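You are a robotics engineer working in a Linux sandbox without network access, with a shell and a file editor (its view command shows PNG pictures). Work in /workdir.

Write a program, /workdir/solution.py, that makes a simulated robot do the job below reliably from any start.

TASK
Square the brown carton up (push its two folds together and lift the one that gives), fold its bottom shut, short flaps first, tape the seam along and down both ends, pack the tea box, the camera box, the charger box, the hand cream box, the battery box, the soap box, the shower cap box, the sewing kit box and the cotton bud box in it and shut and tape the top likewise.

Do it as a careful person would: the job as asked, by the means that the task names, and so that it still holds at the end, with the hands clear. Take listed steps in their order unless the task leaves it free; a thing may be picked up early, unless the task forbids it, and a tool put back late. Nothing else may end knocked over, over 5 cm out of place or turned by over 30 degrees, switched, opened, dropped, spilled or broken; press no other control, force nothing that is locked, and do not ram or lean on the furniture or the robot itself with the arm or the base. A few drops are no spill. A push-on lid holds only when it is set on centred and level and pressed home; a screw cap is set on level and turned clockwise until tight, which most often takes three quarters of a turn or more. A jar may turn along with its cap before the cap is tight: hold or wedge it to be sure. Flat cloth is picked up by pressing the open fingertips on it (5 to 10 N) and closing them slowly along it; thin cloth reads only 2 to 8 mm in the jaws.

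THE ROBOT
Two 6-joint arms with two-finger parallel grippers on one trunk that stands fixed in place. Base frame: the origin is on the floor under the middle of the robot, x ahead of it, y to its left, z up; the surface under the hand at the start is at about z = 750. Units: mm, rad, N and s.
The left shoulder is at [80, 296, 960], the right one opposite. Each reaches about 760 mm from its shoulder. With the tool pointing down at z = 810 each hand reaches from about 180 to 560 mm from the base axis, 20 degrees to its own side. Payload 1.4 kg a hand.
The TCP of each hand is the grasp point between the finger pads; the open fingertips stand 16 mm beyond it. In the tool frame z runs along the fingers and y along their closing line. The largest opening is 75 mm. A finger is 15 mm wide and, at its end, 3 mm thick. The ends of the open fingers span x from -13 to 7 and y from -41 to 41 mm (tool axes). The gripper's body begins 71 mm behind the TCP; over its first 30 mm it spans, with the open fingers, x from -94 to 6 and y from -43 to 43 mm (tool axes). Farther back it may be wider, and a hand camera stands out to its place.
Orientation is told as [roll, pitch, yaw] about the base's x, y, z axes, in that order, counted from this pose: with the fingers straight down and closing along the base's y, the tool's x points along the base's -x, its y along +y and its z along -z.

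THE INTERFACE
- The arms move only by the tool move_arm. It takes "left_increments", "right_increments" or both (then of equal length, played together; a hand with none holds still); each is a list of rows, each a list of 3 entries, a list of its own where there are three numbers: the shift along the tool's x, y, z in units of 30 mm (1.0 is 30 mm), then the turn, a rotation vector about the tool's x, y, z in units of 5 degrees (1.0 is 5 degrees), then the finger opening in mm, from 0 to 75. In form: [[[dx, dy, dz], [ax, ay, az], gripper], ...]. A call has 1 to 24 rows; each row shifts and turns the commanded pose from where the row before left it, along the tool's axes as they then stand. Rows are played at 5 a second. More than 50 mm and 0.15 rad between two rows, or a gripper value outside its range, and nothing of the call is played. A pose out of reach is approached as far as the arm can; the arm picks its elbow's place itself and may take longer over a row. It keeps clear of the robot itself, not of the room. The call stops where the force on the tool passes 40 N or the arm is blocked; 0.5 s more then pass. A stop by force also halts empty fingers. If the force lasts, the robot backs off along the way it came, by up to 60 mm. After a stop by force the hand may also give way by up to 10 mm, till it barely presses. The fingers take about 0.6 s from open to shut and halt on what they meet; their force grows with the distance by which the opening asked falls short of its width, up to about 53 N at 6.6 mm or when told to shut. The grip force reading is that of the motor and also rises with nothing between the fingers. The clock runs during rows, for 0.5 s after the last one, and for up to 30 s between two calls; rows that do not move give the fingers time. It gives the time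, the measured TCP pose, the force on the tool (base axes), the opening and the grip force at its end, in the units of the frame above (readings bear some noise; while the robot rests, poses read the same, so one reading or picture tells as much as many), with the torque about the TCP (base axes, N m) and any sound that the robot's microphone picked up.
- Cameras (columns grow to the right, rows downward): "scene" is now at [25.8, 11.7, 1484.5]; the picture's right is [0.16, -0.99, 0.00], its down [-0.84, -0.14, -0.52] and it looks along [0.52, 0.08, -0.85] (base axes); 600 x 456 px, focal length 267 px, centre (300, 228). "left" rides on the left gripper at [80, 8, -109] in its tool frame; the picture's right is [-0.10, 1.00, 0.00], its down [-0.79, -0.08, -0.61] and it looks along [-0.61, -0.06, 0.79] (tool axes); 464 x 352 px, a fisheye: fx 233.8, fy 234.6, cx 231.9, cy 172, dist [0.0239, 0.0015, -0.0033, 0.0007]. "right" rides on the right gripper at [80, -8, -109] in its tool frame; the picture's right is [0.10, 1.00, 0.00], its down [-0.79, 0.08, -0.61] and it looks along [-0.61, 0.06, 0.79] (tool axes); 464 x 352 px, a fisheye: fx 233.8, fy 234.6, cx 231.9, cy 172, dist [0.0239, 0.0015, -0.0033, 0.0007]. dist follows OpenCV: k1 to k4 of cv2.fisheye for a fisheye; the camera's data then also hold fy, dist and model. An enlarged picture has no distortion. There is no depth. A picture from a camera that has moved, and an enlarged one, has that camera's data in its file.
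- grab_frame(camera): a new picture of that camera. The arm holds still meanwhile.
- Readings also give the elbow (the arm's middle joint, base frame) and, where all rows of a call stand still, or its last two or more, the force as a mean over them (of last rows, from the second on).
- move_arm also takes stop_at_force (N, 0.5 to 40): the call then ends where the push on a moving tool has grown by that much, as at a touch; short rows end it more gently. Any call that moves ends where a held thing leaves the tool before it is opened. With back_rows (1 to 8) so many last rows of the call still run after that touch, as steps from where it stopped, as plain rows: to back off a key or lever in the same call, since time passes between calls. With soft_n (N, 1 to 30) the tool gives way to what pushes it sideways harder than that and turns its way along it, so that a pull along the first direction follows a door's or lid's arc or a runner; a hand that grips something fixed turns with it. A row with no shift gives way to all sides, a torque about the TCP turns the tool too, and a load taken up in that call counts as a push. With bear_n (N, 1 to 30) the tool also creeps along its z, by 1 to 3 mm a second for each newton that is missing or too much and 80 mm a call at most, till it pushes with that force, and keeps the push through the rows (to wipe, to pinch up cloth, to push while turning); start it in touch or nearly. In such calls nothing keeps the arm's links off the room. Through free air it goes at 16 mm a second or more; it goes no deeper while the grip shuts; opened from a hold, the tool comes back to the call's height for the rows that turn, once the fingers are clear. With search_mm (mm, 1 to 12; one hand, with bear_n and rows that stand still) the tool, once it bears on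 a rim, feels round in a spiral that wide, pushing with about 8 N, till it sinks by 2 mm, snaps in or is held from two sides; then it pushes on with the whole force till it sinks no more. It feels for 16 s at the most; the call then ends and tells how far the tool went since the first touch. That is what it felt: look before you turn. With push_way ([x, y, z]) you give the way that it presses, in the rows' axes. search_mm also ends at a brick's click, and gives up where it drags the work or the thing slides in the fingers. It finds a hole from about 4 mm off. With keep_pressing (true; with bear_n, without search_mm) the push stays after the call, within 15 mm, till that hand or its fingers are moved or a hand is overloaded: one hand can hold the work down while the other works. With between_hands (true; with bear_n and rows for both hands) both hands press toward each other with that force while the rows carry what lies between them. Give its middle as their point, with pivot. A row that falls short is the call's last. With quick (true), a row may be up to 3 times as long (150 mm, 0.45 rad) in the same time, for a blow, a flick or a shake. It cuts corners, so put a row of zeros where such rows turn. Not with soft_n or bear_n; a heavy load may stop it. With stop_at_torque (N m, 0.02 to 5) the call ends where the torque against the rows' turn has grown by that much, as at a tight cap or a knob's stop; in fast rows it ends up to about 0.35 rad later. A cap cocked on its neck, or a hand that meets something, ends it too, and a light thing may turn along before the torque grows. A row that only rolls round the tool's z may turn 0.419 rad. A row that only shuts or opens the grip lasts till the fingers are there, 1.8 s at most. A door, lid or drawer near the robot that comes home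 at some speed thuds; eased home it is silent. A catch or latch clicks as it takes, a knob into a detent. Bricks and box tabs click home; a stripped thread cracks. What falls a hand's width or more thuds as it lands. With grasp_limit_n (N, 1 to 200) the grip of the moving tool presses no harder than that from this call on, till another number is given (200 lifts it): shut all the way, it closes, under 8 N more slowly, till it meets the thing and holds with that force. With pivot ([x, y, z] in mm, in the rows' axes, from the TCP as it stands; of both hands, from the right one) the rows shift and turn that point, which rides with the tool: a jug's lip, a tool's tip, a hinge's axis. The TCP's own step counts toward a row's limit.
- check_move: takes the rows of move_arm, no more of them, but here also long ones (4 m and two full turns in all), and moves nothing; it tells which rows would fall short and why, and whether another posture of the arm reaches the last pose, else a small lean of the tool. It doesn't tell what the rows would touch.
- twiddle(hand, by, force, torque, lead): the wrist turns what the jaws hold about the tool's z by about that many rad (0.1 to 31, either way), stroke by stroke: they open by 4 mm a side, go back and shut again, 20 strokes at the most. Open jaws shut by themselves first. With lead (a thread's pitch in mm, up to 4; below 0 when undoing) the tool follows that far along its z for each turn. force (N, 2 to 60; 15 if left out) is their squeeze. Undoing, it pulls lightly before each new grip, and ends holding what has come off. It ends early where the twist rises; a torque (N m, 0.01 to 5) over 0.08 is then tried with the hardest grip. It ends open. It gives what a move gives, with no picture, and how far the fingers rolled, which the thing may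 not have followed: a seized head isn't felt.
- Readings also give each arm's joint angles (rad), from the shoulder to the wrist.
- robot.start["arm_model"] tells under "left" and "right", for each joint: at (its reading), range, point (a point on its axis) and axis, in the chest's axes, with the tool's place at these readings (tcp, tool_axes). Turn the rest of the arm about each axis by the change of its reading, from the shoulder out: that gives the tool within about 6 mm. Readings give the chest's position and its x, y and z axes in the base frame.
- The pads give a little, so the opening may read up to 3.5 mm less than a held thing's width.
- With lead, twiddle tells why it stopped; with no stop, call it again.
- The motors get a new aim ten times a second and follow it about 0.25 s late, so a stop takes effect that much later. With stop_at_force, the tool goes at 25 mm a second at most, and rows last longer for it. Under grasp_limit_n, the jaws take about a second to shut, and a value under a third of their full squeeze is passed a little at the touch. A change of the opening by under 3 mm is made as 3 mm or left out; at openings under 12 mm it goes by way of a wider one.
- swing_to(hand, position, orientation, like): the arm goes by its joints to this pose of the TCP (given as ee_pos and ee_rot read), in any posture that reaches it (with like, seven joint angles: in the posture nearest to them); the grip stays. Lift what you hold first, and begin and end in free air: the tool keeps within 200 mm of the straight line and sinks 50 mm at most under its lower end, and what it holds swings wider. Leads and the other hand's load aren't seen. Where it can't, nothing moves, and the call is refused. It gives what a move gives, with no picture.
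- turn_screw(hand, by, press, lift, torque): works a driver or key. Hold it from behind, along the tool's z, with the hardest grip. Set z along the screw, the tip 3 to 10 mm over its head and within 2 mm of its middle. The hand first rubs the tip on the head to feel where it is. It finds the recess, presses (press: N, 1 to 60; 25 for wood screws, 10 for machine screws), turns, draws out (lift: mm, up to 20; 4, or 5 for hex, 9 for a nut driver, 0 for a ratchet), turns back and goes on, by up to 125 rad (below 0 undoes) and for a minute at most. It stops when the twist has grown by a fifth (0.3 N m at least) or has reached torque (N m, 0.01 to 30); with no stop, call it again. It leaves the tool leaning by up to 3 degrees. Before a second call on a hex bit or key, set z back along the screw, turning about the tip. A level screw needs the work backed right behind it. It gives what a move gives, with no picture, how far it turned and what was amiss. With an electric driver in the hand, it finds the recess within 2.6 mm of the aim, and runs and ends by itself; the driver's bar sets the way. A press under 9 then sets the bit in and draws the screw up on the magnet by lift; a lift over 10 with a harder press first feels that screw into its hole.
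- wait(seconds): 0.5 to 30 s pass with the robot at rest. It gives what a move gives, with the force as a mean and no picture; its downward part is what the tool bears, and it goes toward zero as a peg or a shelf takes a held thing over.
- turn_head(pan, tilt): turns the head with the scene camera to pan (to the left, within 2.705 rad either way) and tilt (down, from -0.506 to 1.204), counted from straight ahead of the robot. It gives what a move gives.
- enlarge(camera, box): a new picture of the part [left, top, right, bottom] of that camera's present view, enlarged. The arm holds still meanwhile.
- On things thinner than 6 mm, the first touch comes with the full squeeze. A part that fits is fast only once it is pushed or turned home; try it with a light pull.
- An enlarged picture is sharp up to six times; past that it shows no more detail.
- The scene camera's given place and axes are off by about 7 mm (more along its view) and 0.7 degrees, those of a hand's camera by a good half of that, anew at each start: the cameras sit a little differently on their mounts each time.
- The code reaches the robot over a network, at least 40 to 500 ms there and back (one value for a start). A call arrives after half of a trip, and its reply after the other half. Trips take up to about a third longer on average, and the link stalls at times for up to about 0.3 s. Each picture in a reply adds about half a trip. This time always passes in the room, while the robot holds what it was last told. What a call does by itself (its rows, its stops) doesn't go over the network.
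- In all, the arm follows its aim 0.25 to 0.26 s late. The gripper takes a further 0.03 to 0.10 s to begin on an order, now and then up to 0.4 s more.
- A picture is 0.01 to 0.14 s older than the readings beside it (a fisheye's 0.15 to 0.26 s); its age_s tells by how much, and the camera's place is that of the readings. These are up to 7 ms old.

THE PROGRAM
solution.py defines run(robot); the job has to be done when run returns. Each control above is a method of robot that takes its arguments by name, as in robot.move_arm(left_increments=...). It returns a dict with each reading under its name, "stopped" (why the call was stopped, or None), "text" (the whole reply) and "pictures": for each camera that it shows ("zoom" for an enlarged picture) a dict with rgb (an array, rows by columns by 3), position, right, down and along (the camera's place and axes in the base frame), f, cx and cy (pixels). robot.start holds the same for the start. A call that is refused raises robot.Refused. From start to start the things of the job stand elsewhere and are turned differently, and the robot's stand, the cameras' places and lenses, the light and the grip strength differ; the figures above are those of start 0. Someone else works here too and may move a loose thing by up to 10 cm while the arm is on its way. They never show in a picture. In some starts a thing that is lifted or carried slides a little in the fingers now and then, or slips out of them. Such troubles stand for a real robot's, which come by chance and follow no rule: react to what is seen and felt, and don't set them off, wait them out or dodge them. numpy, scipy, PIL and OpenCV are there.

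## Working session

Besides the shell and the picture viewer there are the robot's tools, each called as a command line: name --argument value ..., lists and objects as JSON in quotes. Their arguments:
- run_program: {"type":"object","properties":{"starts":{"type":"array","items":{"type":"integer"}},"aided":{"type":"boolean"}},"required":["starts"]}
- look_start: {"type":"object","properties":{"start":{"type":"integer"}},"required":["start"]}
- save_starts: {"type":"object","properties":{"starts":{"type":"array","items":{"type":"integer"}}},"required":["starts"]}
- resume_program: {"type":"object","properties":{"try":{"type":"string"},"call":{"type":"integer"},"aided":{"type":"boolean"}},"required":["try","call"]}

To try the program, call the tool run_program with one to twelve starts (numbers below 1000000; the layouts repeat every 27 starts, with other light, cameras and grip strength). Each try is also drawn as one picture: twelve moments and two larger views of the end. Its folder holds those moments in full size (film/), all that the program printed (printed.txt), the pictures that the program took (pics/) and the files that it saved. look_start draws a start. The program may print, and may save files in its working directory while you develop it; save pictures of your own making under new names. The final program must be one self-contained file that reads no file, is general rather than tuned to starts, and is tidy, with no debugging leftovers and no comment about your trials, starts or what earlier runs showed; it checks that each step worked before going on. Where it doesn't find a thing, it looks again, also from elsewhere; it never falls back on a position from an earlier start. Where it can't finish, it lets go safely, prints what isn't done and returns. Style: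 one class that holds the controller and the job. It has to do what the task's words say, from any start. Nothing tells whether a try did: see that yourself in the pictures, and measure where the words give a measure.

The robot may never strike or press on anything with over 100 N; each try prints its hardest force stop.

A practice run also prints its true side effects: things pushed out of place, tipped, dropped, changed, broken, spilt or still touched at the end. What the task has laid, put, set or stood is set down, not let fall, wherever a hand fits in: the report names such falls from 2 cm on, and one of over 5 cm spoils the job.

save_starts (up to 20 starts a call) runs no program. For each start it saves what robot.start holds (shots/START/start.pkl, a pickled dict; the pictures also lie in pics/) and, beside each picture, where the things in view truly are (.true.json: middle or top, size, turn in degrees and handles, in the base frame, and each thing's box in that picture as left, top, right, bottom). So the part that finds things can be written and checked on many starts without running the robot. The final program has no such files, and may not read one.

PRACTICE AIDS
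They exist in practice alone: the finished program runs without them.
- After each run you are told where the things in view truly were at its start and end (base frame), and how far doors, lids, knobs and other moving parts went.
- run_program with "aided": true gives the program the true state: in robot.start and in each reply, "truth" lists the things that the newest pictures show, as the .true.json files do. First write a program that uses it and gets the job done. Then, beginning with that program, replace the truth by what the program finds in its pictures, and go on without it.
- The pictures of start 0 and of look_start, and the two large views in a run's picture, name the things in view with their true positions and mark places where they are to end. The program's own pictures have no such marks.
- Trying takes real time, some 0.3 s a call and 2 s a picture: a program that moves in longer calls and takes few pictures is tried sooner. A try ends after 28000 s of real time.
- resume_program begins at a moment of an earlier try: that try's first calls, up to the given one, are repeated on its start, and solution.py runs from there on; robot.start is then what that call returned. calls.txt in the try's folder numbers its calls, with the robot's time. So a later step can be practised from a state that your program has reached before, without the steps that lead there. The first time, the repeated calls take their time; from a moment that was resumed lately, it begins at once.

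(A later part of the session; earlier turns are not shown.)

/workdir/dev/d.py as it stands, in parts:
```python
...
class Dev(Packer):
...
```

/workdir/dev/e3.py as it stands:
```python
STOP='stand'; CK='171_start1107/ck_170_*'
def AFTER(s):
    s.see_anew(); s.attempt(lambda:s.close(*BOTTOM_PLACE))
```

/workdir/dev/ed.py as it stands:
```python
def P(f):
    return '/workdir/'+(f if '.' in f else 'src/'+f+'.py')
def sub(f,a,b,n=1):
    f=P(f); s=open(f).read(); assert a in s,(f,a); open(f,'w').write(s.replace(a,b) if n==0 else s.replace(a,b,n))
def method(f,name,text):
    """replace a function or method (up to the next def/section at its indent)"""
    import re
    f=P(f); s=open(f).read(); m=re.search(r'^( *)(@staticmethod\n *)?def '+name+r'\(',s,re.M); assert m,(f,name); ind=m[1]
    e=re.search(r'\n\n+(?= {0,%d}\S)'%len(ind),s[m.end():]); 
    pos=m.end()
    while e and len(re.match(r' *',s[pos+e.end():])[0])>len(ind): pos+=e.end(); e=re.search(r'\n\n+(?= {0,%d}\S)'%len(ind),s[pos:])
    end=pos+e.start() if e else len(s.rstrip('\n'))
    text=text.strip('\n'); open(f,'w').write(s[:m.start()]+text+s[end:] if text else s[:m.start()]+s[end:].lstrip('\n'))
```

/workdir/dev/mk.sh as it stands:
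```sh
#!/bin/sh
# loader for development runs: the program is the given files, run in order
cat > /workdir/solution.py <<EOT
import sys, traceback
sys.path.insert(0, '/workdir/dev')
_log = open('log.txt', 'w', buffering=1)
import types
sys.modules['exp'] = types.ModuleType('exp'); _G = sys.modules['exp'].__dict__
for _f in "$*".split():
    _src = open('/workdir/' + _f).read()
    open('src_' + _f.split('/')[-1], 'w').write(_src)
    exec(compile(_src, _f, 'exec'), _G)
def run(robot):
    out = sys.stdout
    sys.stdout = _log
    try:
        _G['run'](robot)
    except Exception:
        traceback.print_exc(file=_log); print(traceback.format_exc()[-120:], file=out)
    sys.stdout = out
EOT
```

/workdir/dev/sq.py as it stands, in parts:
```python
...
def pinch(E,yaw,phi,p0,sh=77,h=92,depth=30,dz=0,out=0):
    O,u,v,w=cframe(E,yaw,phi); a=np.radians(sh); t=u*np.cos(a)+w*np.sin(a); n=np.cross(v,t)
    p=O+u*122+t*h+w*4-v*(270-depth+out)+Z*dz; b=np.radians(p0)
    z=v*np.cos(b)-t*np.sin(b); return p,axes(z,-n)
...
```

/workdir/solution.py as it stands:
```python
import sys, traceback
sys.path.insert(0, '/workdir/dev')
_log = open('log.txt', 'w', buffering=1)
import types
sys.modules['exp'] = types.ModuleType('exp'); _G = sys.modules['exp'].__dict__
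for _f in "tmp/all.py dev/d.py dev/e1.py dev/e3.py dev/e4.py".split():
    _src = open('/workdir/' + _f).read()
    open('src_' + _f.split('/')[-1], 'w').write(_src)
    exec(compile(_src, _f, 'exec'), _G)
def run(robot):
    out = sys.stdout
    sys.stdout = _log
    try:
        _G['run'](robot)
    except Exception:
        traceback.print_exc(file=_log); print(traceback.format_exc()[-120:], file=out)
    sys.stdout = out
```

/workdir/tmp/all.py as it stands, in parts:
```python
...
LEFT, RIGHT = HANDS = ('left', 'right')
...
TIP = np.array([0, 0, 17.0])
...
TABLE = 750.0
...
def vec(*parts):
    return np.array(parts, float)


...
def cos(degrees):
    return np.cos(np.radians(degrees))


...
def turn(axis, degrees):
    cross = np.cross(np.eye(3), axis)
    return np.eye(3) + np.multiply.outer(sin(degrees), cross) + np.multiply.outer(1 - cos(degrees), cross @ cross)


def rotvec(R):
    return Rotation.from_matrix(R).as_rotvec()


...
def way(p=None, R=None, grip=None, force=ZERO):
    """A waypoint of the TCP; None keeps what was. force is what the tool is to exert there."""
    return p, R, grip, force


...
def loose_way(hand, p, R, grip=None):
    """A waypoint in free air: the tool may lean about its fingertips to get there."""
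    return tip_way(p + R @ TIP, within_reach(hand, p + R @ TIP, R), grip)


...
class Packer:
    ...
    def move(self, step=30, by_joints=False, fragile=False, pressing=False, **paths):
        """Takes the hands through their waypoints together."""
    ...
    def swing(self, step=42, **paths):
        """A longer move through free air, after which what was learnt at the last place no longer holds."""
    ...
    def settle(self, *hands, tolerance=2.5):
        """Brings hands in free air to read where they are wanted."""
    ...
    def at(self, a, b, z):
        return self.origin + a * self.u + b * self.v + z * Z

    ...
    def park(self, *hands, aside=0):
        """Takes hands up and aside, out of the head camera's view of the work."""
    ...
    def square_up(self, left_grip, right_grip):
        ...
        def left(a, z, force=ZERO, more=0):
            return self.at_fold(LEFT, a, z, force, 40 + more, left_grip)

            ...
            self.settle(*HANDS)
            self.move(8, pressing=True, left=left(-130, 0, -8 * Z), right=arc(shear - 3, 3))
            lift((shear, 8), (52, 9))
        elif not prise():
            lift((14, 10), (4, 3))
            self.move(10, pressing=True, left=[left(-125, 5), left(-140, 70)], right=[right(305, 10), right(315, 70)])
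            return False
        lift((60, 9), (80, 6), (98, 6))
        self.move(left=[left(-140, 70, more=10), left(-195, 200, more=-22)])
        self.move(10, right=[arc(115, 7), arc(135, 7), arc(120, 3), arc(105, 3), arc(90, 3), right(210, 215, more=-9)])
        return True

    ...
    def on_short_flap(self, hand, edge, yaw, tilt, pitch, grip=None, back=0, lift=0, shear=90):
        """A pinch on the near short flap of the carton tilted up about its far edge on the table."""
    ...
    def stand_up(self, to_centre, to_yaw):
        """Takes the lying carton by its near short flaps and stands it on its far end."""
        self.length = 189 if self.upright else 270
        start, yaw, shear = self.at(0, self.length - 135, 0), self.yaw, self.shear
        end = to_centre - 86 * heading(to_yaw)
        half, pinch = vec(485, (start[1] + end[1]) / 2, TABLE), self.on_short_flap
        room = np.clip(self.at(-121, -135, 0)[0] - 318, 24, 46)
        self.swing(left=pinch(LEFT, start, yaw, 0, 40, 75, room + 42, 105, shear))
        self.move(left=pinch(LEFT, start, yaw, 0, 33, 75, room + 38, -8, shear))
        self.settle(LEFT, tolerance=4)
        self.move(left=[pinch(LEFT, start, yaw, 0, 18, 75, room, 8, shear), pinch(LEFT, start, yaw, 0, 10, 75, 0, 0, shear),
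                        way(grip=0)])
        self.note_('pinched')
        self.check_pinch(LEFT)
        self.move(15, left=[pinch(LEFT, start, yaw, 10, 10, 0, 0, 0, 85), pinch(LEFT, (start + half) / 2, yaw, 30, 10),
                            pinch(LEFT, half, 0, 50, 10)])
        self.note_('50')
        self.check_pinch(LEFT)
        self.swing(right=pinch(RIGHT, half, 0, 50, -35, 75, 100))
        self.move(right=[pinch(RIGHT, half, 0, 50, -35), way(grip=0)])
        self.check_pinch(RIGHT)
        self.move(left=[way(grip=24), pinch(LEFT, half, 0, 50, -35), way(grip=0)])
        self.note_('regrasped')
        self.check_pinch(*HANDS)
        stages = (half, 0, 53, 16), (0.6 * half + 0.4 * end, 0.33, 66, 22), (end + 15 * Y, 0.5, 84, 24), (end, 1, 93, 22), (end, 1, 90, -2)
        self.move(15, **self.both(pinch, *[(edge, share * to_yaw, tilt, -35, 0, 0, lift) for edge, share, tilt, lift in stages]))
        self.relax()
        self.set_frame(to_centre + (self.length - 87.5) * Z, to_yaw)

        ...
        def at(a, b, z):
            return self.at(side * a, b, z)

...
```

```bash
cd /workdir && cat > tmp/e.py <<'EOF'
import sys; sys.path.insert(0,'dev')
from ed import *
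sub('d_job',"self.move(left=[left(-140, 70, more=10), left(-195, 200, more=-22)])","self.move(left=[left(-140, 70, more=10), loose_way(LEFT, *left(-195, 200, more=-22)[:2])])")
EOF
python3 tmp/e.py; cat src/*.py > tmp/all.py; echo "STOP='stand'" > dev/e3.py; dev/mk.sh tmp/all.py dev/d.py dev/e1.py dev/e3.py; cat src/e_boxes.py src/f_pack.py
```

```text
    # ---------------------------------------------------------------- choosing grasps

    def obstacles(self, name):
        return {other: block for other, block in {**self.boxes, **self.fixtures}.items() if other != name}

    def awkwardness(self, hand, name, p, R, opening):
        """A cost for each of many poses by reach and clearance, and the thing that is nearest to the hand."""
        margin = np.minimum(inverse(hand, p, R)[1], inverse(hand, p + LIFT * Z, R)[1])
        cost = 100 * np.maximum(0.15 - margin, 0) + 1000 * (margin < 0.03)
        nearest, within = np.full(len(p), '', object), margin >= 0.03
        p, R = p[within], R[within]
        points = p[:, None] + np.concatenate(hand_parts(opening)) @ R.transpose(0, 2, 1)
        camera, obstacles = points[:, -8:], self.obstacles(name)
        gaps = np.array([gap(block, points).min(1) for block in obstacles.values()])
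        arm = np.linspace(arm_base(hand), p - R @ WRIST, 12)
        room = np.min([np.minimum(gap(self.fixtures[part], points).min(1), gap(self.fixtures[part], arm).min(0) - 30)
                       for part in ('wall', 'lever')], 0)
        cost[within] += (2 * np.maximum(14 - gaps.min(0), 0) + 3 * np.maximum(TABLE + 12 - camera[..., 2].min(1), 0)
                         + 5 * np.maximum(-gap(PLATFORM, points).min(1), 0) + 8 * np.maximum(15 - room, 0))
        nearest[within] = np.array(list(obstacles))[gaps.argmin(0)]
        return cost, nearest

    def grasp_poses(self, name, across, options):
        """Tool poses across one of a box's sides for rows of (flip, skew, pitch, offset, depth)."""
        box, (flip, skew, pitch, offset, depth) = self.boxes[name], options.T
        along = box.yaw + 90 * (1 - across) + flip
        R = tool_axes(heading(along + skew) * cos(pitch)[:, None] - np.outer(sin(pitch), Z), -heading(along + skew))
        tip = box.centre + np.outer(box.half[2] - depth + 6 * cos(pitch), Z) + heading(along) * (8 * cos(pitch) + offset)[:, None]
        return tip - R @ TIP, R

    def best_of(self, hand, name, across, options, dislike):
        (p, R), width = self.grasp_poses(name, across, options), 2 * self.boxes[name].half[across]
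        opening = min(75, width + 22)
        cost, nearest = self.awkwardness(hand, name, p, R, opening)
        best = np.argmin(cost + dislike)
        return Grasp((cost + dislike)[best], hand, name, p[best], R[best], opening, width, nearest[best])

    def best_grasp(self, hand, name):
        half, grasps = self.boxes[name].half, []
        flip, skew, pitch, off, raised = grid((0, 180), (-16, -8, 0, 8, 16), (95, 85, 75, 66, 58, 52, 46, 42),
                                              (0, 0.4, 0.8), (0, 6)).T
        for across in (0, 1):
            options = np.c_[flip, skew, pitch, off * (6 - half[1 - across]), min(26, 2 * half[2] - 4) - raised]
            dislike = (0.1 * np.abs(pitch - 78) + 0.4 * np.abs(skew) + 10 * off ** 2 + 0.6 * raised
                       + 1.2 * np.maximum(2 * half[across] / cos(skew) + 15 * np.abs(sin(skew)) - 54, 0))
            grasps.append(self.best_of(hand, name, across, options, dislike))
        return cheapest(grasps)

    def pull_shift(self, hand, name):
        out = (self.boxes[name].centre - arm_base(hand)) * (1, 1, 0)
        return -unit(out) * np.clip(norm(out) - 650, 35, 70)

    def best_pull(self, hand, name):
        """For a box too far to grasp: the upper finger's pad on its top, the lower finger before it."""
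        box = self.boxes[name]
        pitch, swing, roll, off, aside = grid((36, 40, 44, 48, 52, 56), (-14, 0, 14), (-90, 90), np.arange(0, 29, 3),
                                              np.arange(-16, 17, 4)).T
        azimuth = bearing(box.centre - arm_base(hand)) + swing
        R = tool_axes(heading(azimuth) * cos(pitch)[:, None] - np.outer(sin(pitch), Z), -Z) @ turn(Z, roll)
        tip = box.centre + box.half[2] * Z - heading(azimuth) * off[:, None] + heading(azimuth + 90) * aside[:, None]
        opening = np.minimum((2 * box.half[2] - 4) / cos(pitch) - 3, 60)
        down = -R[..., 1] * np.sign(R[:, 2:, 1]) * opening[:, None]
        inset = (box.half - np.abs((tip - box.centre) @ turn(Z, box.yaw)))[:, :2].min(1)
        room = np.minimum(gap(box, tip + down + 5 * R[..., 0]), gap(box, tip + down - 5 * R[..., 0]))
        pulled = corners(box, (-1, 0, 1), (-1, 0, 1), (-0.8,)) + self.pull_shift(hand, name)
        blocked = min(gap(block, pulled).min() for block in self.obstacles(name).values()) < -3
        cost = 12 + 14 * blocked + 2 * np.maximum(box.half[2] + 3 - inset, 0) + 3 * np.maximum(4 - room, 0) + 0.2 * np.abs(aside)
        p, good = tip + down / 2 - R @ TIP, np.argsort(cost + 1000 * (inverse(hand, tip - R @ TIP, R)[1] < 0.03))[:300]
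        extra, nearest = self.awkwardness(hand, name, p[good], R[good], 40)
        best = np.argmin(cost[good] + extra)
        i = good[best]
        return Grasp(cost[i] + extra[best], hand, name, p[i], R[i], opening[i], 0, nearest[best])

    def best_place(self, grasp, spots, dislike, need=6):
        """Which of the spots to set a grasped box on: the cost, the box's centre and the turn that it gets.

        need is the most that it costs if the box is awkward to take from there for packing."""
        def cost_of(p, R):
            return self.awkwardness(grasp.hand, grasp.name, centre + Q @ (p - box.centre), Q @ R, grasp.opening)[0]

        box, others = self.boxes[grasp.name], [*self.obstacles(grasp.name).values(), *self.occupied]
        crowding = np.maximum(box.half[:2].min() + 30 - np.min([gap(block, spots + 15 * Z) for block in others], 0), 0)
        index, swing = grid(np.argsort(dislike + crowding)[:150], np.arange(-60, 61, 15)).T
        index = index.astype(int)
        centre = spots[index] + box.half[2] * Z
        angle = bearing((centre - arm_base(grasp.hand)).T) + swing - bearing(grasp.R[:, 2] - grasp.R[:, 0])
        Q = turn(Z, angle)
        outline = centre[:, None] + (grid((-1, 0, 1), (-1, 0, 1), (-0.2,)) * box.half) @ turn(Z, -box.yaw - angle)
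        room = np.min([gap(block, outline).min(1) for block in others], 0)
        cost = cost_of(grasp.p, grasp.R) + 1.2 * np.maximum(30 - room, 0) + 1000 * (room < 5) + 0.04 * np.abs(swing) + dislike[index]
        if grasp.hand in (LEFT, self.packer):
            poses = self.grasp_poses(grasp.name, *self.packing_options(grasp.hand, grasp.name, 3))
            cost += np.minimum(np.minimum(*map(cost_of, *poses)), need)
        best = cost.argmin()
        return cost[best], centre[best], angle[best]

    # ---------------------------------------------------------------- clearing the work area

    def stowed(self, hand, centre, margin=0):
        """Whether a box there is clear of all that is done with the carton and the gun, and easy for a hand to reach."""
        origin, yaw = self.flat_place
        squaring = np.abs((centre - origin - 85 * heading(yaw - 90)) @ turn(Z, yaw))
        reach = norm((centre - arm_base(hand))[..., :2])
        room = [np.maximum(squaring[..., 0] - 185, squaring[..., 1] - 290 - 3 * squaring[..., 2]), 635 - reach, reach - 170,
                gap(WORK_AREA, centre) - 45, gap(OPEN_CARTON, centre) - 58, gap(gun_block(*self.gun_place), centre) - 35]
        return np.min(room, 0) > margin

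    def keeper(self, name):
        """The hand that is to pack a box from where it lies."""
        return LEFT if self.boxes[name].centre[1] > 100 else self.packer

    def waits(self, name):
        return self.stowed(self.keeper(name), self.boxes[name].centre)

    def stowing_spots(self, hand, half_height):
        spots = grid(np.arange(-94, 690, 16), np.arange(-700, 620, 16), (TABLE,))
        return spots[self.stowed(hand, spots + half_height * Z, 13) & (gap(self.table, spots) < -48) & (gap(PLATFORM, spots) > 60)
                     & (gap(self.fixtures['wall'], spots) > 75) & (gap(self.fixtures['leaflet'], spots) > 35)]

    def free_spots(self, hand, name):
        """Places to stow a box on, and how much each is in the way of the work or of reaching other boxes."""
        side, spots = SIDE[hand], self.stowing_spots(hand, self.boxes[name].half[2])
        beyond_fold = side * (spots - self.flat_place[0]) @ heading(self.flat_place[1] + 90) - 205 + 85 * side
        dislike = (0.1 * np.clip(170 - beyond_fold, 0, 45) - 0.012 * norm(spots - vec(430, 100 * side, TABLE))
                   + 0.15 * np.maximum(125 - gap(self.fixtures['lever'], spots), 0))
        for other, box in self.boxes.items():
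            out = box.centre - arm_base(hand)
            if other != name and not self.waits(other) and side * box.centre[1] > -20 and norm(out[:2]) > 620:
                lane = Block(box.centre - 120 * heading(bearing(out)), bearing(out), vec(120, 35, 100))
                dislike += np.clip(45 - gap(lane, spots), 0, 40)
        return spots, dislike

    def relay_spots(self, hand, name):
        """Places on the flat carton where the other hand can take a box over, and any on the left to stow it on."""
        spots = np.array([self.at(a, b, 12) for a, b in grid(range(-75, 60, 20), range(-90, 91, 20))])
        places = spots, 0.08 * np.abs(norm((spots - arm_base(self.packer))[:, :2]) - 520) + 40
        return map(np.concatenate, zip(places, self.free_spots(hand, name))) if hand == LEFT else places

    def next_clearing(self):
        """The easiest next move toward having all boxes stowed; None when they are."""
        options = []
        for name, box in self.boxes.items():
            if not self.waits(name):
                for hand in HANDS if box.centre[2] - box.half[2] < TABLE + 6 else (self.packer,):
                    grasp = self.best_grasp(hand, name)
                    options.append(grasp._replace(cost=grasp.cost + 6 * (hand != self.packer)))
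                    if 640 < norm((box.centre - arm_base(hand))[:2]) < 770:
                        options.append(self.best_pull(hand, name))
        best = cheapest(grasp._replace(cost=grasp.cost + 12 * self.tried[grasp.hand, grasp.name, grasp.width]) for grasp in options)
        if best and best.cost > 30 and best.nearest in self.boxes and self.waits(best.nearest):
            blocker = self.best_grasp(self.keeper(best.nearest), best.nearest)
            return cheapest([best, blocker._replace(cost=blocker.cost + 25 * self.tried[blocker.hand, blocker.name, blocker.width])])
        return best

    # ---------------------------------------------------------------- moving boxes

    def limit_grip(self, newtons, *hands):
        for hand in hands:
            self.call('move_arm', grasp_limit_n=newtons, **{hand + '_increments': [[[0, 0, 0], [0, 0, 0], self.want[hand][2]]]})

    def aim(self, grasp):
        """Looks at a box from above the grasp. Gives the grasp corrected, or None if the box is elsewhere."""
        hand, box = grasp.hand, self.boxes[grasp.name]
        p, R = self.want[hand][:2]
        vantage = grasp.p + LIFT * Z - 45 * grasp.R[:, 2] * (1, 1, 0)
        height = 950 if 'carton' in self.fixtures else 875
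        self.swing(**{hand: [loose_way(hand, np.r_[p[:2], max(p[2], height)], R),
                             loose_way(hand, np.r_[vantage[:2], height], grasp.R, grasp.opening)]})
        self.move(**{hand: loose_way(hand, vantage, grasp.R)})
        view = self.look(hand)
        seen, score = max((fit_box(view, box._replace(yaw=box.yaw + quarter), (7, 7, 4, 4), 18)
                           for quarter in (0, 90)[:1 + (grasp.name == 'tea')]), key=lambda match: match[1])
        seen = seen._replace(centre=view.position + RANGE * (seen.centre - view.position))
        self.report(grasp, box, seen, score)
        needed = max((0.75 if grasp.name in PALE else 0.95) - 0.1 * self.unseen[grasp.name], 0.5)
        if score < needed or abs(seen.centre[2] - box.centre[2]) > 13:
            self.unseen[grasp.name] += 1
            self.boxes[grasp.name], score = self.spot_box(view, grasp.name)
            if score < 0.9 or norm(self.boxes[grasp.name].centre - box.centre) < 10:
                self.boxes[grasp.name] = box
                self.find_again(grasp.name)
            return None
        self.unseen[grasp.name] = 0
        self.boxes[grasp.name] = seen._replace(centre=np.r_[seen.centre[:2], box.centre[2]])
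        if norm(seen.centre - box.centre) > 22 or abs(seen.yaw - box.yaw) > 12:
            return None
        Q = turn(Z, seen.yaw - box.yaw)
        return grasp._replace(p=seen.centre + Q @ (grasp.p - box.centre), R=Q @ grasp.R)

    def find_again(self, *needed):
        """Takes the hands out of the way and looks for all boxes that are still on the table."""
        self.rise(height=950 if 'carton' in self.fixtures else 865)
        self.find_boxes(*needed)
        if 'flat' in self.fixtures:
            self.see_flat(self.flat.centre, 25)
            for name, box in self.boxes.items():
                ray, raised = self.head.position - box.centre, 12 * (gap(self.flat, box.centre * (1, 1, 0) + TABLE * Z) < 0)
                self.boxes[name] = box._replace(centre=box.centre + ray / ray[2] * (TABLE + raised + box.half[2] - box.centre[2]))

    def holds(self, grasp):
        return abs(self.opening(grasp.hand) - grasp.width + 1) < 6

    def lost(self, grasp):
        """Whether a carried box has slipped out; it is then looked for."""
        if self.holds(grasp):
            return False
        self.forget(grasp.hand)
        self.move(**{grasp.hand: way(grip=grasp.opening)})
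        self.find_again(grasp.name)
        return True

    def lower(self, hand, p, *heights):
        """Takes a hand straight down to a place, by way of heights above it where it is trimmed."""
        for height in heights:
            self.move(15, **{hand: way(p + height * Z)})
            self.retrim(hand)
        self.move(10, **{hand: way(p)})

    def pick(self, grasp):
        """Grasps a box and lifts it. Gives the grasp as it was made, or None."""
        hand = grasp.hand
        self.move(**{hand: way(grasp.p + 52 * Z, grasp.R)})
        self.settle(hand, tolerance=4)
        self.lower(hand, grasp.p, 40, 30)
        self.brief(hand)
        if 4 < -self.miss(hand)[2] < 12:
            self.retrim(hand)
            self.move(**{hand: way()})
        if -self.miss(hand)[2] < 7:
            self.move(**{hand: way(grip=0)})
            self.brief(hand)
            made = grasp._replace(p=self.pose(hand)[0])
            if self.holds(grasp):
                self.move(15, **{hand: way(grasp.p + LIFT * Z)})
                if self.holds(grasp):
                    self.taken[hand] = made.p, made.R
                    return made
        return self.move(**{hand: [way(grip=75), way(grasp.p + LIFT * Z)]})

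    def put(self, grasp, centre, angle):
        """Carries a box low over the table and sets it down."""
        hand, box = grasp.hand, self.boxes[grasp.name]
        base = arm_base(hand)
        a, b = grasp.p - base, centre + turn(Z, angle) @ (grasp.p - box.centre) - base
        sweep, path = bearing(b) - bearing(a), []
        for share in np.linspace(0, 1, 5)[1:]:
            out = ((1 - share) * norm(a[:2]) + share * norm(b[:2])) * heading(bearing(a) + share * sweep)
            path.append(way(base + out + (max(a[2], b[2]) + LIFT) * Z, turn(Z, share * (sweep + wrap(angle - sweep))) @ grasp.R))
        if 'carton' in self.fixtures and min(hand_gap(self.fixtures['carton'], *step[:2]) for step in path[:-1]) < 10:
            path = [loose_way(hand, p + 130 * Z, R) for p, R, _, _ in [self.want[hand], *path]] + path[-1:]
        self.move(25, **{hand: self.skirted(hand, path, False)})
        if self.lost(grasp):
            return
        self.lower(hand, base + b - 3 * Z, 30, 15)
        self.brief(hand)
        if -self.miss(hand)[2] > 15:
            self.occupied.append(Block(centre, 0, vec(10, 10, 40)))
            raise RuntimeError(f'the {grasp.name} box rests on something')
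        self.forget(hand)
        self.move(**{hand: [way(grip=grasp.opening), way(base + b + LIFT * Z)]})
        self.boxes[grasp.name] = Block(centre, box.yaw + angle, box.half)

    def pull(self, grasp):
        """Draws a box nearer under a finger's pad."""
        hand, shift = grasp.hand, self.pull_shift(grasp.hand, grasp.name)
        self.move(**{hand: way(grasp.p + 38 * Z, grasp.R)})
        self.settle(hand)
        self.move(8, pressing=True, **{hand: [way(grasp.p), way(force=-4 * Z), way(grasp.p + shift, force=1.5 * unit(shift) - 4 * Z),
                                              way(), way(grasp.p + 1.2 * shift + LIFT * Z)]})
        self.find_again(grasp.name)

    def shift_box(self, grasp, *places):
        """One try at pulling a box nearer or at setting it on the best of the places."""
        self.tried[grasp.hand, grasp.name, grasp.width] += 1
        grasp = self.aim(grasp)
        if grasp and not grasp.width:
            self.pull(grasp)
        elif grasp:
            cost, centre, angle = self.best_place(grasp, *places)
            if cost > 500:
                raise RuntimeError(f'there is no room for the {grasp.name} box')
            grasp = self.pick(grasp)
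            if grasp:
                self.put(grasp, centre, angle)

    def clear_work_area(self):
        """Stows all boxes; the hand with less room on its side passes them to the other by way of the flat carton."""
        last = self.packer
        self.limit_grip(12, *HANDS)
        for _ in range(45):
            grasp = self.next_clearing()
            if grasp is None:
                return self.rise(last, height=865)
            if grasp.cost > 500:
                raise RuntimeError(f'the {grasp.name} box is out of reach')
            if grasp.hand != last:
                self.rise(last, height=865)
                last = grasp.hand
            self.shift_box(grasp, *(self.free_spots if last == self.packer else self.relay_spots)(last, grasp.name))
        raise RuntimeError('the boxes cannot be cleared away')

    # ---------------------------------------------------------------- packing

    @staticmethod
    def packing_hold(hand, name):
        """The hand's pitch and its offset on the box that keep it clear of the carton's ends."""
        return (80, -9) if SIDE[hand] * SLOTS[name][0] > 0 else (91, 11)

    def packing_options(self, hand, name, *flatter):
        """The side across which a box is taken for packing, and the ways to do so."""
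        half, (pitch, offset) = self.boxes[name].half, self.packing_hold(hand, name)
        return half[:2].argmin(), grid((0, 180), (0,), pitch - vec(*flatter), (offset,), (min(20 if SLOTS[name][1] > 0 else 17, 2 * half[2] - 4),))

    def packing_grasp(self, name):
        across, options = self.packing_options(self.keeper(name), name, 0, 4, 8)
        return self.best_of(self.keeper(name), name, across, options, 1.5 * (options[0, 2] - options[:, 2]))

    def way_in(self, grasp, outward=(0, 0)):
        """The path of a grasped box between the long flaps down to its slot, where it leans away from the wall."""
        def at(a, b, z):
            return self.at(side * a, b, z)

        box, (a, b), side = self.boxes[grasp.name], SLOTS[grasp.name], SIDE[grasp.hand]
        level = turn(Z, self.yaw - 90 * side - bearing(grasp.R[:, 2] - grasp.R[:, 0]))
        tilt = self.packing_hold(grasp.hand, grasp.name)[0] - np.degrees(np.arctan2(-grasp.R[2, 2], -grasp.R[2, 0]))
        lean = turn(self.u, 14 if b > 0 else -11) @ turn(self.v, side * tilt)
        edge = np.sign(b) * grasp.width / 2 * self.v
        floor = FLOOR + self.stacks[a, b] + box.half.max() * abs(sin(tilt)) - self.origin[2]
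        R = lean @ level @ grasp.R
        slot = self.at(*(a - 6 * side, b) + np.sign((a, b)) * outward, floor)
        tip = slot - edge + lean @ (level @ (grasp.p - box.centre) + box.half[2] * Z + edge) + R @ TIP
        a, b = (tip - self.origin) @ np.c_[side * self.u, self.v]
        points = at(-170, 0, 140), at(0.7 * a - 42, 0.3 * b, 95 - a / 4), at(a - 4, 0.7 * b, 30), tip + 22 * Z - 0.08 * b * self.v
        return [tip_way(point, within_reach(grasp.hand, point, R, (2, 1, 3), 0.03)) for point in points] + [tip_way(tip, R)]

    def way_to_pack(self, name):
        """The cheaper of packing a box as it lies and of first setting it elsewhere.

        Gives the cost, the grasp, the places to choose from if any, and where it is taken for packing."""
        direct = self.packing_grasp(name)
        plan = direct.cost + 2 * max(direct.cost - 18, 0) + 10 * self.tried[name], direct, None, direct.p
        if plan[0] < 20:
            return plan
        grasp, (spots, dislike) = self.best_grasp(direct.hand, name), self.free_spots(direct.hand, name)
        places = spots, dislike + np.maximum(norm((spots - arm_base(grasp.hand))[:, :2]) - 530, 0), 400
        cost, centre, _ = self.best_place(grasp, *places)
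        cost += 20 + grasp.cost + 10 * self.tried[grasp.hand, name, grasp.width]
        return plan if plan[0] < cost else (cost, grasp, places, centre)

    def next_packing(self, name):
        """The grasp for the next move toward packing a box, with the places for it unless it goes into the carton."""
        best = self.way_to_pack(name)[:3]
        for other, box in self.boxes.items():
            grasp = self.best_grasp(self.keeper(name), other)
            effort = 22 + grasp.cost + 15 * self.tried[grasp.hand, other, grasp.width]
            if other != name and effort < best[0]:
                self.boxes[other] = box._replace(centre=ZERO)
                cost, _, _, needed = self.way_to_pack(name)
                self.boxes[other] = box
                if effort + cost < best[0]:
                    spots, dislike = self.free_spots(grasp.hand, other)
                    places = spots, dislike + sum(0.6 * np.maximum(125 - norm(spots - p), 0) for p in (needed, self.boxes[name].centre))
                    best = cheapest([best, (effort + cost + self.best_place(grasp, *places)[0], grasp, places)])
        if best[0] > 500:
            raise RuntimeError(f'cannot get at the {name} box')
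        return best[1:]

    def see_open(self):
        self.see_standing(self.folds, 3)
        self.fixtures['carton'] = Block(np.r_[self.origin[:2], TABLE], self.yaw, OPEN_CARTON.half)

    def put_in(self, grasp):
        """Sets a lifted box in its slot, or a little beside it if it does not go down there."""
        self.see_open()
        hand, path = grasp.hand, self.way_in(grasp)
        p, R = self.want[hand][:2]
        self.swing(30, **{hand: [loose_way(hand, np.r_[(p + 0.2 * (path[0][0] - p))[:2], 995], R), path[0]]})
        if self.lost(grasp):
            return
        self.move(20, **{hand: path[1]})
        for outward in (0, 0), (9, -6), (10, 7), (16, 0), (0, -14):
            path = self.way_in(grasp, outward)
            self.move(20, **{hand: path[2]})
            self.settle(hand, tolerance=4)
            self.move(12, **{hand: path[3]})
            if norm(self.miss(hand)) < 10:
                self.retrim(hand)
            self.move(8, **{hand: path[4]})
            self.brief()
            if -self.miss(hand)[2] < 11:
                break
        else:
            raise RuntimeError(f'the {grasp.name} box does not go down in the carton')
        self.forget(hand)
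        self.stacks[SLOTS[grasp.name]] += 2 * self.boxes.pop(grasp.name).half[2]
        self.move(**{hand: way(grip=grasp.width + 8)})
        self.move(15, **{hand: path[3:1:-1]})
        self.move(**{hand: path[1::-1]})
        self.swing(**{hand: loose_way(hand, vec(390, 270 * SIDE[hand], 985), R)})
        self.report_packed()

    def pack(self):
        self.limit_grip(12, *HANDS)
        self.find_again()
        self.see_open()
        last = self.packer
        for name in [name for name in BOXES if name in self.boxes]:
            self.tried.clear()
            for _ in range(10):
                grasp, places = self.next_packing(name)
                if grasp.hand != last:
                    self.rise(last, height=950)
                    last = grasp.hand
                if places:
                    self.shift_box(grasp, *places)
                elif grasp := self.aim(grasp):
                    self.tried[name] += 1
                    if grasp := self.pick(grasp):
                        self.put_in(grasp)
                if name not in self.boxes:
                    break
            else:
                raise RuntimeError(f'cannot pack the {name} box')
        self.limit_grip(200, *HANDS)
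        self.park()
        self.see_open()
```

resume_program --try "171_start1107" --call 170

```text
start 1107: the program ran to its end; ended at 430 s after 107 calls; force stops 0; side effects: none; picture: runs/175_start1107/film.png
truly, at the start (base frame, mm): brown carton middle [375.0, -38.0, 752.0], turned -78.0 degrees; tea box middle [364.0, 145.0, 773.0], turned -100.0 degrees; brown carton inside top [331.0, -47.0, 838.0], turned -78.0 degrees; camera box middle [471.0, 197.0, 772.0], turned -64.0 degrees; charger box middle [549.0, 111.0, 767.0], turned 169.0 degrees; hand cream box middle [350.0, 265.0, 768.0], turned 124.0 degrees; battery box middle [646.0, 132.0, 764.0], turned 36.0 degrees; soap box middle [647.0, 229.0, 762.0], turned 177.0 degrees; shower cap box middle [362.0, 346.0, 762.0], turned -168.0 degrees; sewing kit box middle [495.0, 290.0, 760.0], turned 75.0 degrees; cotton bud box middle [628.0, -119.0, 761.0], turned -148.0 degrees; brown carton front bottom flap middle [283.0, -57.0, 752.0], turned to 0.0 degrees (shut 90.0, open 0.0); brown carton left bottom flap middle [279.0, -22.0, 759.0], turned to 0.0 degrees (shut 90.0, open 0.0); brown carton left wall middle [367.0, -4.0, 759.0], turned to 2.0 degrees (shut 90.0, open 0.0); brown carton back bottom flap middle [317.0, -223.0, 762.0], turned to 0.0 degrees (shut 90.0, open 0.0); brown carton back wall middle [409.0, -205.0, 762.0], turned to 178.0 degrees (shut 90.0, open 0.0)
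truly, at the end (base frame, mm): brown carton middle [481.0, -88.0, 752.0], turned -87.0 degrees; tea box middle [579.0, 369.0, 773.0], turned 9.0 degrees; brown carton inside top [437.0, -90.0, 838.0], turned -87.0 degrees; camera box middle [550.0, 466.0, 772.0], turned 20.0 degrees; charger box middle [362.0, 464.0, 767.0], turned -151.0 degrees; hand cream box middle [350.0, 265.0, 768.0], turned 124.0 degrees; battery box middle [456.0, 401.0, 764.0], turned 19.0 degrees; soap box middle [647.0, 229.0, 762.0], turned 177.0 degrees; shower cap box middle [362.0, 346.0, 762.0], turned -168.0 degrees; sewing kit box middle [495.0, 290.0, 760.0], turned 75.0 degrees; cotton bud box middle [677.0, 385.0, 761.0], turned -173.0 degrees; brown carton back bottom flap middle [390.0, -147.0, 916.0], turned to 0.0 degrees (shut 90.0, open 0.0); brown carton right bottom flap middle [399.0, -241.0, 833.0], turned to 0.0 degrees (shut 90.0, open 0.0); brown carton back wall middle [484.0, -142.0, 916.0], turned to 108.8 degrees (shut 90.0, open 0.0); brown carton right wall middle [489.0, -237.0, 834.0], turned to 71.2 degrees (shut 90.0, open 0.0); brown carton back top flap middle [578.0, -138.0, 916.0], turned to 0.0 degrees (shut 90.0, open 0.0)
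truly, parts that move: brown carton front bottom flap turns from 90 (shut) to 0 (open) degrees: 0 at the start, 0 to 0 on the way, 0 at the end; brown carton left bottom flap turns from 90 (shut) to 0 (open) degrees: 0 at the start, 0 to 0 on the way, -0 at the end; brown carton left wall turns from 90 (shut) to 0 (open) degrees: 2 at the start, 2 to 120.9 on the way, 71.2 at the end; brown carton back bottom flap turns from 90 (shut) to 0 (open) degrees: 0 at the start, 0 to 0 on the way, 0 at the end; brown carton back wall turns from 90 (shut) to 0 (open) degrees: 178 at the start, 59.1 to 178 on the way, 108.8 at the end; brown carton back top flap turns from 90 (shut) to 0 (open) degrees: 0 at the start, 0 to 0 on the way, 0 at the end; brown carton left top flap turns from 90 (shut) to 0 (open) degrees: 0 at the start, 0 to 0 on the way, -0 at the end; brown carton front top flap turns from 90 (shut) to 0 (open) degrees: 0 at the start, 0 to 0 on the way, 0 at the end
```

```bash
cd /workdir && head -12 runs/175*/log.txt | cut -c1-200
```

```text
TEXT 173 left hand out of reach, approached as far as the arm can: row 1 (row 1: the arm would meet the robot's body; short by 13.0 mm and 0.087 rad)
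TEXT 174 left hand out of reach, approached as far as the arm can: row 1 (row 1: the arm would meet the robot's body; short by 13.0 mm and 0.087 rad)
TEXT 175 left hand out of reach, approached as far as the arm can: row 1 (row 1: the arm would meet the robot's body; short by 17.0 mm and 0.122 rad)
TEXT 176 left hand out of reach, approached as far as the arm can: row 1 (row 1: the arm would meet the robot's body; short by 17.0 mm and 0.105 rad)
TEXT 177 left hand out of reach, approached as far as the arm can: row 1 (row 1: the arm would meet the robot's body; short by 20.0 mm and 0.14 rad)
TEXT 178 left hand out of reach, approached as far as the arm can: row 1 (row 1: the arm would meet the robot's body; short by 20.0 mm and 0.14 rad)
TEXT 179 left hand out of reach, approached as far as the arm can: row 1 (row 1: the arm would meet the robot's body; short by 19.0 mm and 0.122 rad)
TEXT 180 left hand out of reach, approached as far as the arm can: row 1 (row 1: the arm would meet the robot's body; short by 19.0 mm and 0.122 rad)
TEXT 181 left hand out of reach, approached as far as the arm can: row 1 (row 1: the arm would meet the robot's body; short by 20.0 mm and 0.122 rad)
TROUBLE 181 <lambda>:2311 close:1784 erect:1403 stand_up:1371 check_pinch:1356
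Trouble: the left hand does not hold its flap
TEXT 186 left hand out of reach, approached as far as the arm can: row 1 (row 1: the arm would meet the robot's body; short by 12.0 mm and 0.105 rad)
```

```bash
cd /workdir && cat > dev/e5.py <<'EOF'
def run(robot):
    s=Dev(robot); s.tr=0; s.length=270; s.park(RIGHT); out=[]
    p,R,_,_=s.on_short_flap(LEFT,vec(700,-82,TABLE),3,0,25,75,40,60,75); s.swing(left=way(p,R,75))
    first=True
    for y,yaw,shear in (-82,3,71),(-130,3,71),(-40,3,71),(-82,3,88),(-82,-10,71),(-82,-22,71):
        for pitch in 5,18,33,48:
            row=[]
            for h in 110,145,180,240:
                p,R,_,_=s.on_short_flap(LEFT,vec(660,y,TABLE),3,0,pitch,75,17,0,shear); R=turn(Z,yaw-3)@R
                tip=p+R@TIP; tip[0]=400; tip[2]=TABLE+h; p=tip-R@TIP; P,Q=s.sent[LEFT]
                rows=[[(Q.T@(p-P)/30).tolist(),(np.degrees(rotvec(Q.T@R))/5).tolist(),75]]+[[(R.T@(-5*X)/30).tolist(),[0,0,0],75]]*23
                t=robot.check_move(left_increments=rows)['text']
                if first: print(t[:600]); first=False
                m=re.search(r'rows? (\d+)',t); k=int(m[1]) if m else 25
                x=400-5*(k-1.5); row.append('%d%s'%(x,'' if 'body' in t else '?')); out.append((tip+(x-400)*X,R,'body' in t))
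            print(y,yaw,shear,'pitch',pitch,*row)
    pickle.dump(out,open('body.pkl','wb'))
EOF
dev/mk.sh tmp/all.py dev/d.py dev/e5.py
```

```text
(no output)
```

run_program --starts '[0]' --aided true

```text
start 0: the program ran to its end; ended at 14 s after 98 calls; force stops 0; side effects: none; picture: runs/176_start0/film.png
truly, at the start (base frame, mm): brown carton middle [375.0, -38.0, 752.0], turned -78.0 degrees; tea box middle [364.0, 145.0, 773.0], turned -100.0 degrees; brown carton inside top [331.0, -47.0, 838.0], turned -78.0 degrees; camera box middle [471.0, 197.0, 772.0], turned -64.0 degrees; charger box middle [549.0, 112.0, 767.0], turned 169.0 degrees; hand cream box middle [350.0, 265.0, 768.0], turned 124.0 degrees; battery box middle [645.0, 132.0, 764.0], turned 36.0 degrees; soap box middle [647.0, 230.0, 762.0], turned 177.0 degrees; shower cap box middle [362.0, 346.0, 762.0], turned -168.0 degrees; sewing kit box middle [495.0, 290.0, 760.0], turned 75.0 degrees; cotton bud box middle [628.0, -119.0, 761.0], turned -148.0 degrees; brown carton front bottom flap middle [283.0, -57.0, 752.0], turned to 0.0 degrees (shut 90.0, open 0.0); brown carton left bottom flap middle [279.0, -22.0, 759.0], turned to 0.0 degrees (shut 90.0, open 0.0); brown carton left wall middle [367.0, -4.0, 759.0], turned to 2.0 degrees (shut 90.0, open 0.0); brown carton back bottom flap middle [317.0, -223.0, 762.0], turned to 0.0 degrees (shut 90.0, open 0.0); brown carton back wall middle [409.0, -204.0, 762.0], turned to 178.0 degrees (shut 90.0, open 0.0)
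truly, at the end (base frame, mm): brown carton middle [375.0, -38.0, 752.0], turned -78.0 degrees; tea box middle [364.0, 145.0, 773.0], turned -100.0 degrees; brown carton inside top [331.0, -47.0, 838.0], turned -78.0 degrees; camera box middle [471.0, 197.0, 772.0], turned -64.0 degrees; charger box middle [549.0, 112.0, 767.0], turned 169.0 degrees; hand cream box middle [350.0, 265.0, 768.0], turned 124.0 degrees; battery box middle [645.0, 132.0, 764.0], turned 36.0 degrees; soap box middle [647.0, 230.0, 762.0], turned 177.0 degrees; shower cap box middle [362.0, 346.0, 762.0], turned -168.0 degrees; sewing kit box middle [495.0, 290.0, 760.0], turned 75.0 degrees; cotton bud box middle [628.0, -119.0, 761.0], turned -148.0 degrees; brown carton left wall middle [367.0, -4.0, 759.0], turned to 2.0 degrees (shut 90.0, open 0.0); brown carton left top flap middle [456.0, 15.0, 759.0], turned to 0.0 degrees (shut 90.0, open 0.0); brown carton front top flap middle [466.0, -19.0, 752.0], turned to 0.0 degrees (shut 90.0, open 0.0); brown carton left bottom flap middle [279.0, -22.0, 759.0], turned to 0.0 degrees (shut 90.0, open 0.0); brown carton front bottom flap middle [283.0, -57.0, 752.0], turned to 0.0 degrees (shut 90.0, open 0.0)
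truly, parts that move: brown carton front bottom flap turns from 90 (shut) to 0 (open) degrees: 0 at the start, 0 to 0 on the way, 0 at the end; brown carton left bottom flap turns from 90 (shut) to 0 (open) degrees: 0 at the start, 0 to 0 on the way, 0 at the end; brown carton left wall turns from 90 (shut) to 0 (open) degrees: 2 at the start, 2 to 2 on the way, 2 at the end; brown carton back bottom flap turns from 90 (shut) to 0 (open) degrees: 0 at the start, 0 to 0 on the way, 0 at the end; brown carton back wall turns from 90 (shut) to 0 (open) degrees: 178 at the start, 178 to 178 on the way, 178 at the end; brown carton left top flap turns from 90 (shut) to 0 (open) degrees: 0 at the start, 0 to 0 on the way, 0 at the end; brown carton front top flap turns from 90 (shut) to 0 (open) degrees: 0 at the start, 0 to 0 on the way, 0 at the end
```

```bash
cd /workdir && cat runs/176*/log.txt | cut -c1-400
```

```text
left hand would fall short: row 17, 18, 19, 20, 21, 22, 23, 24 (row 17: the arm would meet the robot's body; short by 7.0 mm and 0.0 rad; no clear posture reaches the last pose from here)
-82 3 71 pitch 5 322 322 317 282?
-82 3 71 pitch 18 332 332 282? 282?
-82 3 71 pitch 33 332 282? 282? 282?
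-82 3 71 pitch 48 282? 282? 282? 282?
-130 3 71 pitch 5 322 322 317 282?
-130 3 71 pitch 18 332 332 282? 282?
-130 3 71 pitch 33 332 282? 282? 282?
-130 3 71 pitch 48 282? 282? 282? 402?
-40 3 71 pitch 5 322 322 317 282?
-40 3 71 pitch 18 332 332 282? 282?
-40 3 71 pitch 33 332 282? 282? 282?
-40 3 71 pitch 48 282? 282? 282? 282?
-82 3 88 pitch 5 322 322 317 282?
-82 3 88 pitch 18 332 332 282? 282?
-82 3 88 pitch 33 332 282? 282? 282?
-82 3 88 pitch 48 282? 282? 282? 282?
-82 -10 71 pitch 5 312 312 312 282?
-82 -10 71 pitch 18 327 327 282? 282?
-82 -10 71 pitch 33 332 282? 282? 282?
-82 -10 71 pitch 48 282? 282? 282? 282?
-82 -22 71 pitch 5 302 302 297 282?
-82 -22 71 pitch 18 317 317 282? 282?
-82 -22 71 pitch 33 322 282? 282? 282?
-82 -22 71 pitch 48 282? 282? 282? 282?
```

```bash
cd /workdir && cat > tmp/e.py <<'EOF'
import sys; sys.path.insert(0,'dev')
from ed import *
sub('d_job',"""        room = np.clip(self.at(-121, -135, 0)[0] - 318, 24, 46)
        self.swing(left=pinch(LEFT, start, yaw, 0, 40, 75, room + 42, 105, shear))
        self.move(left=pinch(LEFT, start, yaw, 0, 33, 75, room + 38, -8, shear))
        self.settle(LEFT, tolerance=4)
        self.move(left=[pinch(LEFT, start, yaw, 0, 18, 75, room, 8, shear), pinch(LEFT, start, yaw, 0, 10, 75, 0, 0, shear),
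                        way(grip=0)])
""","""        room = np.clip(self.at(-121, -135, 0)[0] - 325, 10, 42)  # The hand camera can only come down ahead of the platform.
        self.swing(left=loose_way(LEFT, *before(42, 42, 95)[:3]))
        self.move(left=before(43, 42, -8))
        self.settle(LEFT, tolerance=4)
        self.move(left=[before(40, room, 2), before(18, room), before(10, -17), way(grip=0)])
""")
sub('d_job','''        """Takes the lying carton by its near short flaps and stands it on its far end."""
''','''        """Takes the lying carton by its near short flaps and stands it on its far end."""
        def before(pitch, distance, lift=0):
            return pinch(LEFT, start, yaw, 0, pitch, 75, 17 + distance / cos(pitch), lift, shear)

''')
EOF
python3 tmp/e.py; cat src/*.py > tmp/all.py; echo "STOP='stand'" > dev/e3.py; dev/mk.sh tmp/all.py dev/d.py dev/e1.py dev/e3.py; sed -n '/splayed/,+45p' runs/171_start1102/log.txt | cut -c1-200
```

```text
--ck 352 splayed t 616.2
359 carton 412 -28 1 90 -35 -32 2 -2 S q=0.91 
362 tea l grasp c=11 pitch=89 at=[369. 270. 773.] d=[1. 3. 0.],-1 sc=2.5 None
369 carton 411 -28 1 90 -35 -32 2 -2 S q=0.91 
l tip=[-38.  28. -57.] err=[-0.  1.  2.] op=60.8 
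383 camer l grasp c=0 pitch=80 at=[556. 385. 772.] d=[3. 3. 0.],-0 sc=1.8 None
    err pick [1. 1. 7.] op 69.6
    err pick [-2. -0. -4.] op 49.2
391 carton 411 -28 1 90 -35 -32 2 -2 S q=0.93 
l tip=[ 27.  33. -63.] err=[-0.  1.  2.] op=49.2 
406 charg l grasp c=48 pitch=58 at=[558. 129. 767.] d=[-1.  3.  2.],-2 sc=1.4 None
    err pick [-3. -3. -6.] op 62.8
423 charg l grasp c=0 pitch=80 at=[370. 276. 767.] d=[ 1. -0.  3.],3 sc=1.0 None
430 carton 398 -74 -3 90 -45 -34 2 -2 S q=0.93 
l tip=[ 28. -38. -62.] err=[1. 1. 5.] op=47.2 
443 hand  l grasp c=0 pitch=89 at=[464. 369. 768.] d=[1. 2. 4.],-0 sc=1.7 None
451 carton 398 -75 -3 90 -47 -32 1 -2 S q=0.95 
l tip=[-37. -39. -67.] err=[1. 0. 1.] op=34.8 
463 batte l grasp c=2 pitch=58 at=[652. 384. 764.] d=[ 5.  3. -1.],-0 sc=2.1 None
477 batte l grasp c=6 pitch=87 at=[514. 372. 764.] d=[ 0. -0. -0.],0 sc=2.4 None
    err pick [-3.  0. -5.] op 44.8
484 carton 398 -75 -3 90 -47 -32 1 -2 S q=0.94 
l tip=[-40.  34. -35.] err=[-0.  1.  1.] op=44.8 
498 soap l grasp c=3 pitch=89 at=[509. 272. 762.] d=[1. 2. 2.],-0 sc=1.3 None
    err pick [-3. -1. -4.] op 44.0
505 carton 398 -75 -2 90 -47 -32 1 -2 S q=0.93 
l tip=[-38. -42. -44.] err=[3. 0. 3.] op=44.0 
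518 showe l grasp c=2 pitch=58 at=[369. 382. 762.] d=[ 2.  5. -4.],1 sc=1.5 None
    err put [2. 1. 5.] op 40.8
532 showe l grasp c=6 pitch=76 at=[578. 388. 762.] d=[ 3. -1.  1.],-0 sc=1.8 None
539 carton 398 -75 -3 90 -47 -32 2 -3 S q=0.94 
l tip=[ 34.  36. -31.] err=[3. 1. 2.] op=40.8 
552 sewin l grasp c=19 pitch=72 at=[620. 287. 760.] d=[ 3.  2. -1.],0 sc=2.3 None
    err pick [ 1. -0.  5.] op 61.6
560 carton 398 -75 -3 90 -47 -32 2 -2 S q=0.93 
TROUBLE 564 pack:2249 put_in:2218 move:690 leg:746
Trouble: the left hand cannot reach [ 360. -101.  821.]
577 carton 399 -75 -3 90 -47 -32 2 -2 S q=0.92 
584 carton 399 -75 -3 90 -47 -32 2 -2 S q=0.92 
587 sewin l grasp c=1 pitch=66 at=[621. 287. 760.] d=[ 5.  5. -0.],-0 sc=2.3 None
601 sewin l grasp c=6 pitch=76 at=[578. 388. 760.] d=[ 2. -2. -1.],1 sc=2.4 None
608 carton 398 -75 -3 90 -47 -32 2 -2 S q=0.93 
l tip=[ 27. -44. -45.] err=[-0.  1.  4.] op=39.2 
621 cotto l grasp c=6 pitch=76 at=[582. 211. 761.] d=[0. 3. 2.],0 sc=1.8 None
    err pick [2. 0. 4.] op 62.0
    err pick [-2. -0. -4.] op 38.8
```

resume_program --try "171_start1107" --call 170

```text
start 1107: the program ran to its end; ended at 310 s after 11 calls; force stops 0; side effects: post carton left bottom is still touched; post carton right bottom is still touched; picture: runs/177_start1107/film.png
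truly, at the start (base frame, mm): brown carton middle [375.0, -38.0, 752.0], turned -78.0 degrees; tea box middle [364.0, 145.0, 773.0], turned -100.0 degrees; brown carton inside top [331.0, -47.0, 838.0], turned -78.0 degrees; camera box middle [471.0, 197.0, 772.0], turned -64.0 degrees; charger box middle [549.0, 111.0, 767.0], turned 169.0 degrees; hand cream box middle [350.0, 265.0, 768.0], turned 124.0 degrees; battery box middle [646.0, 132.0, 764.0], turned 36.0 degrees; soap box middle [647.0, 229.0, 762.0], turned 177.0 degrees; shower cap box middle [362.0, 346.0, 762.0], turned -168.0 degrees; sewing kit box middle [495.0, 290.0, 760.0], turned 75.0 degrees; cotton bud box middle [628.0, -119.0, 761.0], turned -148.0 degrees; brown carton front bottom flap middle [283.0, -57.0, 752.0], turned to 0.0 degrees (shut 90.0, open 0.0); brown carton left bottom flap middle [279.0, -22.0, 759.0], turned to 0.0 degrees (shut 90.0, open 0.0); brown carton left wall middle [367.0, -4.0, 759.0], turned to 2.0 degrees (shut 90.0, open 0.0); brown carton back bottom flap middle [317.0, -223.0, 762.0], turned to 0.0 degrees (shut 90.0, open 0.0); brown carton back wall middle [409.0, -205.0, 762.0], turned to 178.0 degrees (shut 90.0, open 0.0)
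truly, at the end (base frame, mm): brown carton middle [370.0, -128.0, 892.0], turned -80.0 degrees; tea box middle [579.0, 369.0, 773.0], turned 9.0 degrees; brown carton inside top [455.0, -114.0, 936.0], turned -80.0 degrees; camera box middle [550.0, 466.0, 772.0], turned 20.0 degrees; charger box middle [362.0, 464.0, 767.0], turned -151.0 degrees; hand cream box middle [350.0, 265.0, 768.0], turned 124.0 degrees; battery box middle [456.0, 401.0, 764.0], turned 19.0 degrees; soap box middle [647.0, 229.0, 762.0], turned 177.0 degrees; shower cap box middle [362.0, 346.0, 762.0], turned -168.0 degrees; sewing kit box middle [495.0, 290.0, 760.0], turned 75.0 degrees; cotton bud box middle [677.0, 385.0, 761.0], turned -173.0 degrees; brown carton left bottom flap middle [435.0, 1.0, 987.0], turned to -0.1 degrees (shut 90.0, open 0.0); brown carton right bottom flap middle [478.0, -238.0, 976.0], turned to 0.7 degrees (shut 90.0, open 0.0); brown carton left wall middle [434.0, 5.0, 897.0], turned to 88.3 degrees (shut 90.0, open 0.0); brown carton right wall middle [477.0, -234.0, 886.0], turned to 88.3 degrees (shut 90.0, open 0.0); brown carton back bottom flap middle [542.0, -106.0, 986.0], turned to 0.0 degrees (shut 90.0, open 0.0)
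truly, parts that move: brown carton front bottom flap turns from 90 (shut) to 0 (open) degrees: 0 at the start, 0 to 0 on the way, 0 at the end; brown carton left bottom flap turns from 90 (shut) to 0 (open) degrees: 0 at the start, -2.9 to 0 on the way, -0.1 at the end; brown carton left wall turns from 90 (shut) to 0 (open) degrees: 2 at the start, 2 to 88.3 on the way, 88.3 at the end; brown carton back bottom flap turns from 90 (shut) to 0 (open) degrees: 0 at the start, 0 to 0 on the way, 0 at the end; brown carton back wall turns from 90 (shut) to 0 (open) degrees: 178 at the start, 108.8 to 178 on the way, 110.2 at the end; brown carton right bottom flap turns from 90 (shut) to 0 (open) degrees: 0 at the start, 0 to 2.9 on the way, 0.7 at the end; brown carton right wall turns from 90 (shut) to 0 (open) degrees: 71.2 at the start, 71.2 to 88.3 on the way, 88.3 at the end; brown carton right top flap turns from 90 (shut) to 0 (open) degrees: 0 at the start, 0 to 0 on the way, 0 at the end
y", line 2313, in <lambda>
  File "tmp/all.py", line 1786, in close
  File "dev/e1.py", line 11, in g
SystemError: stop
```

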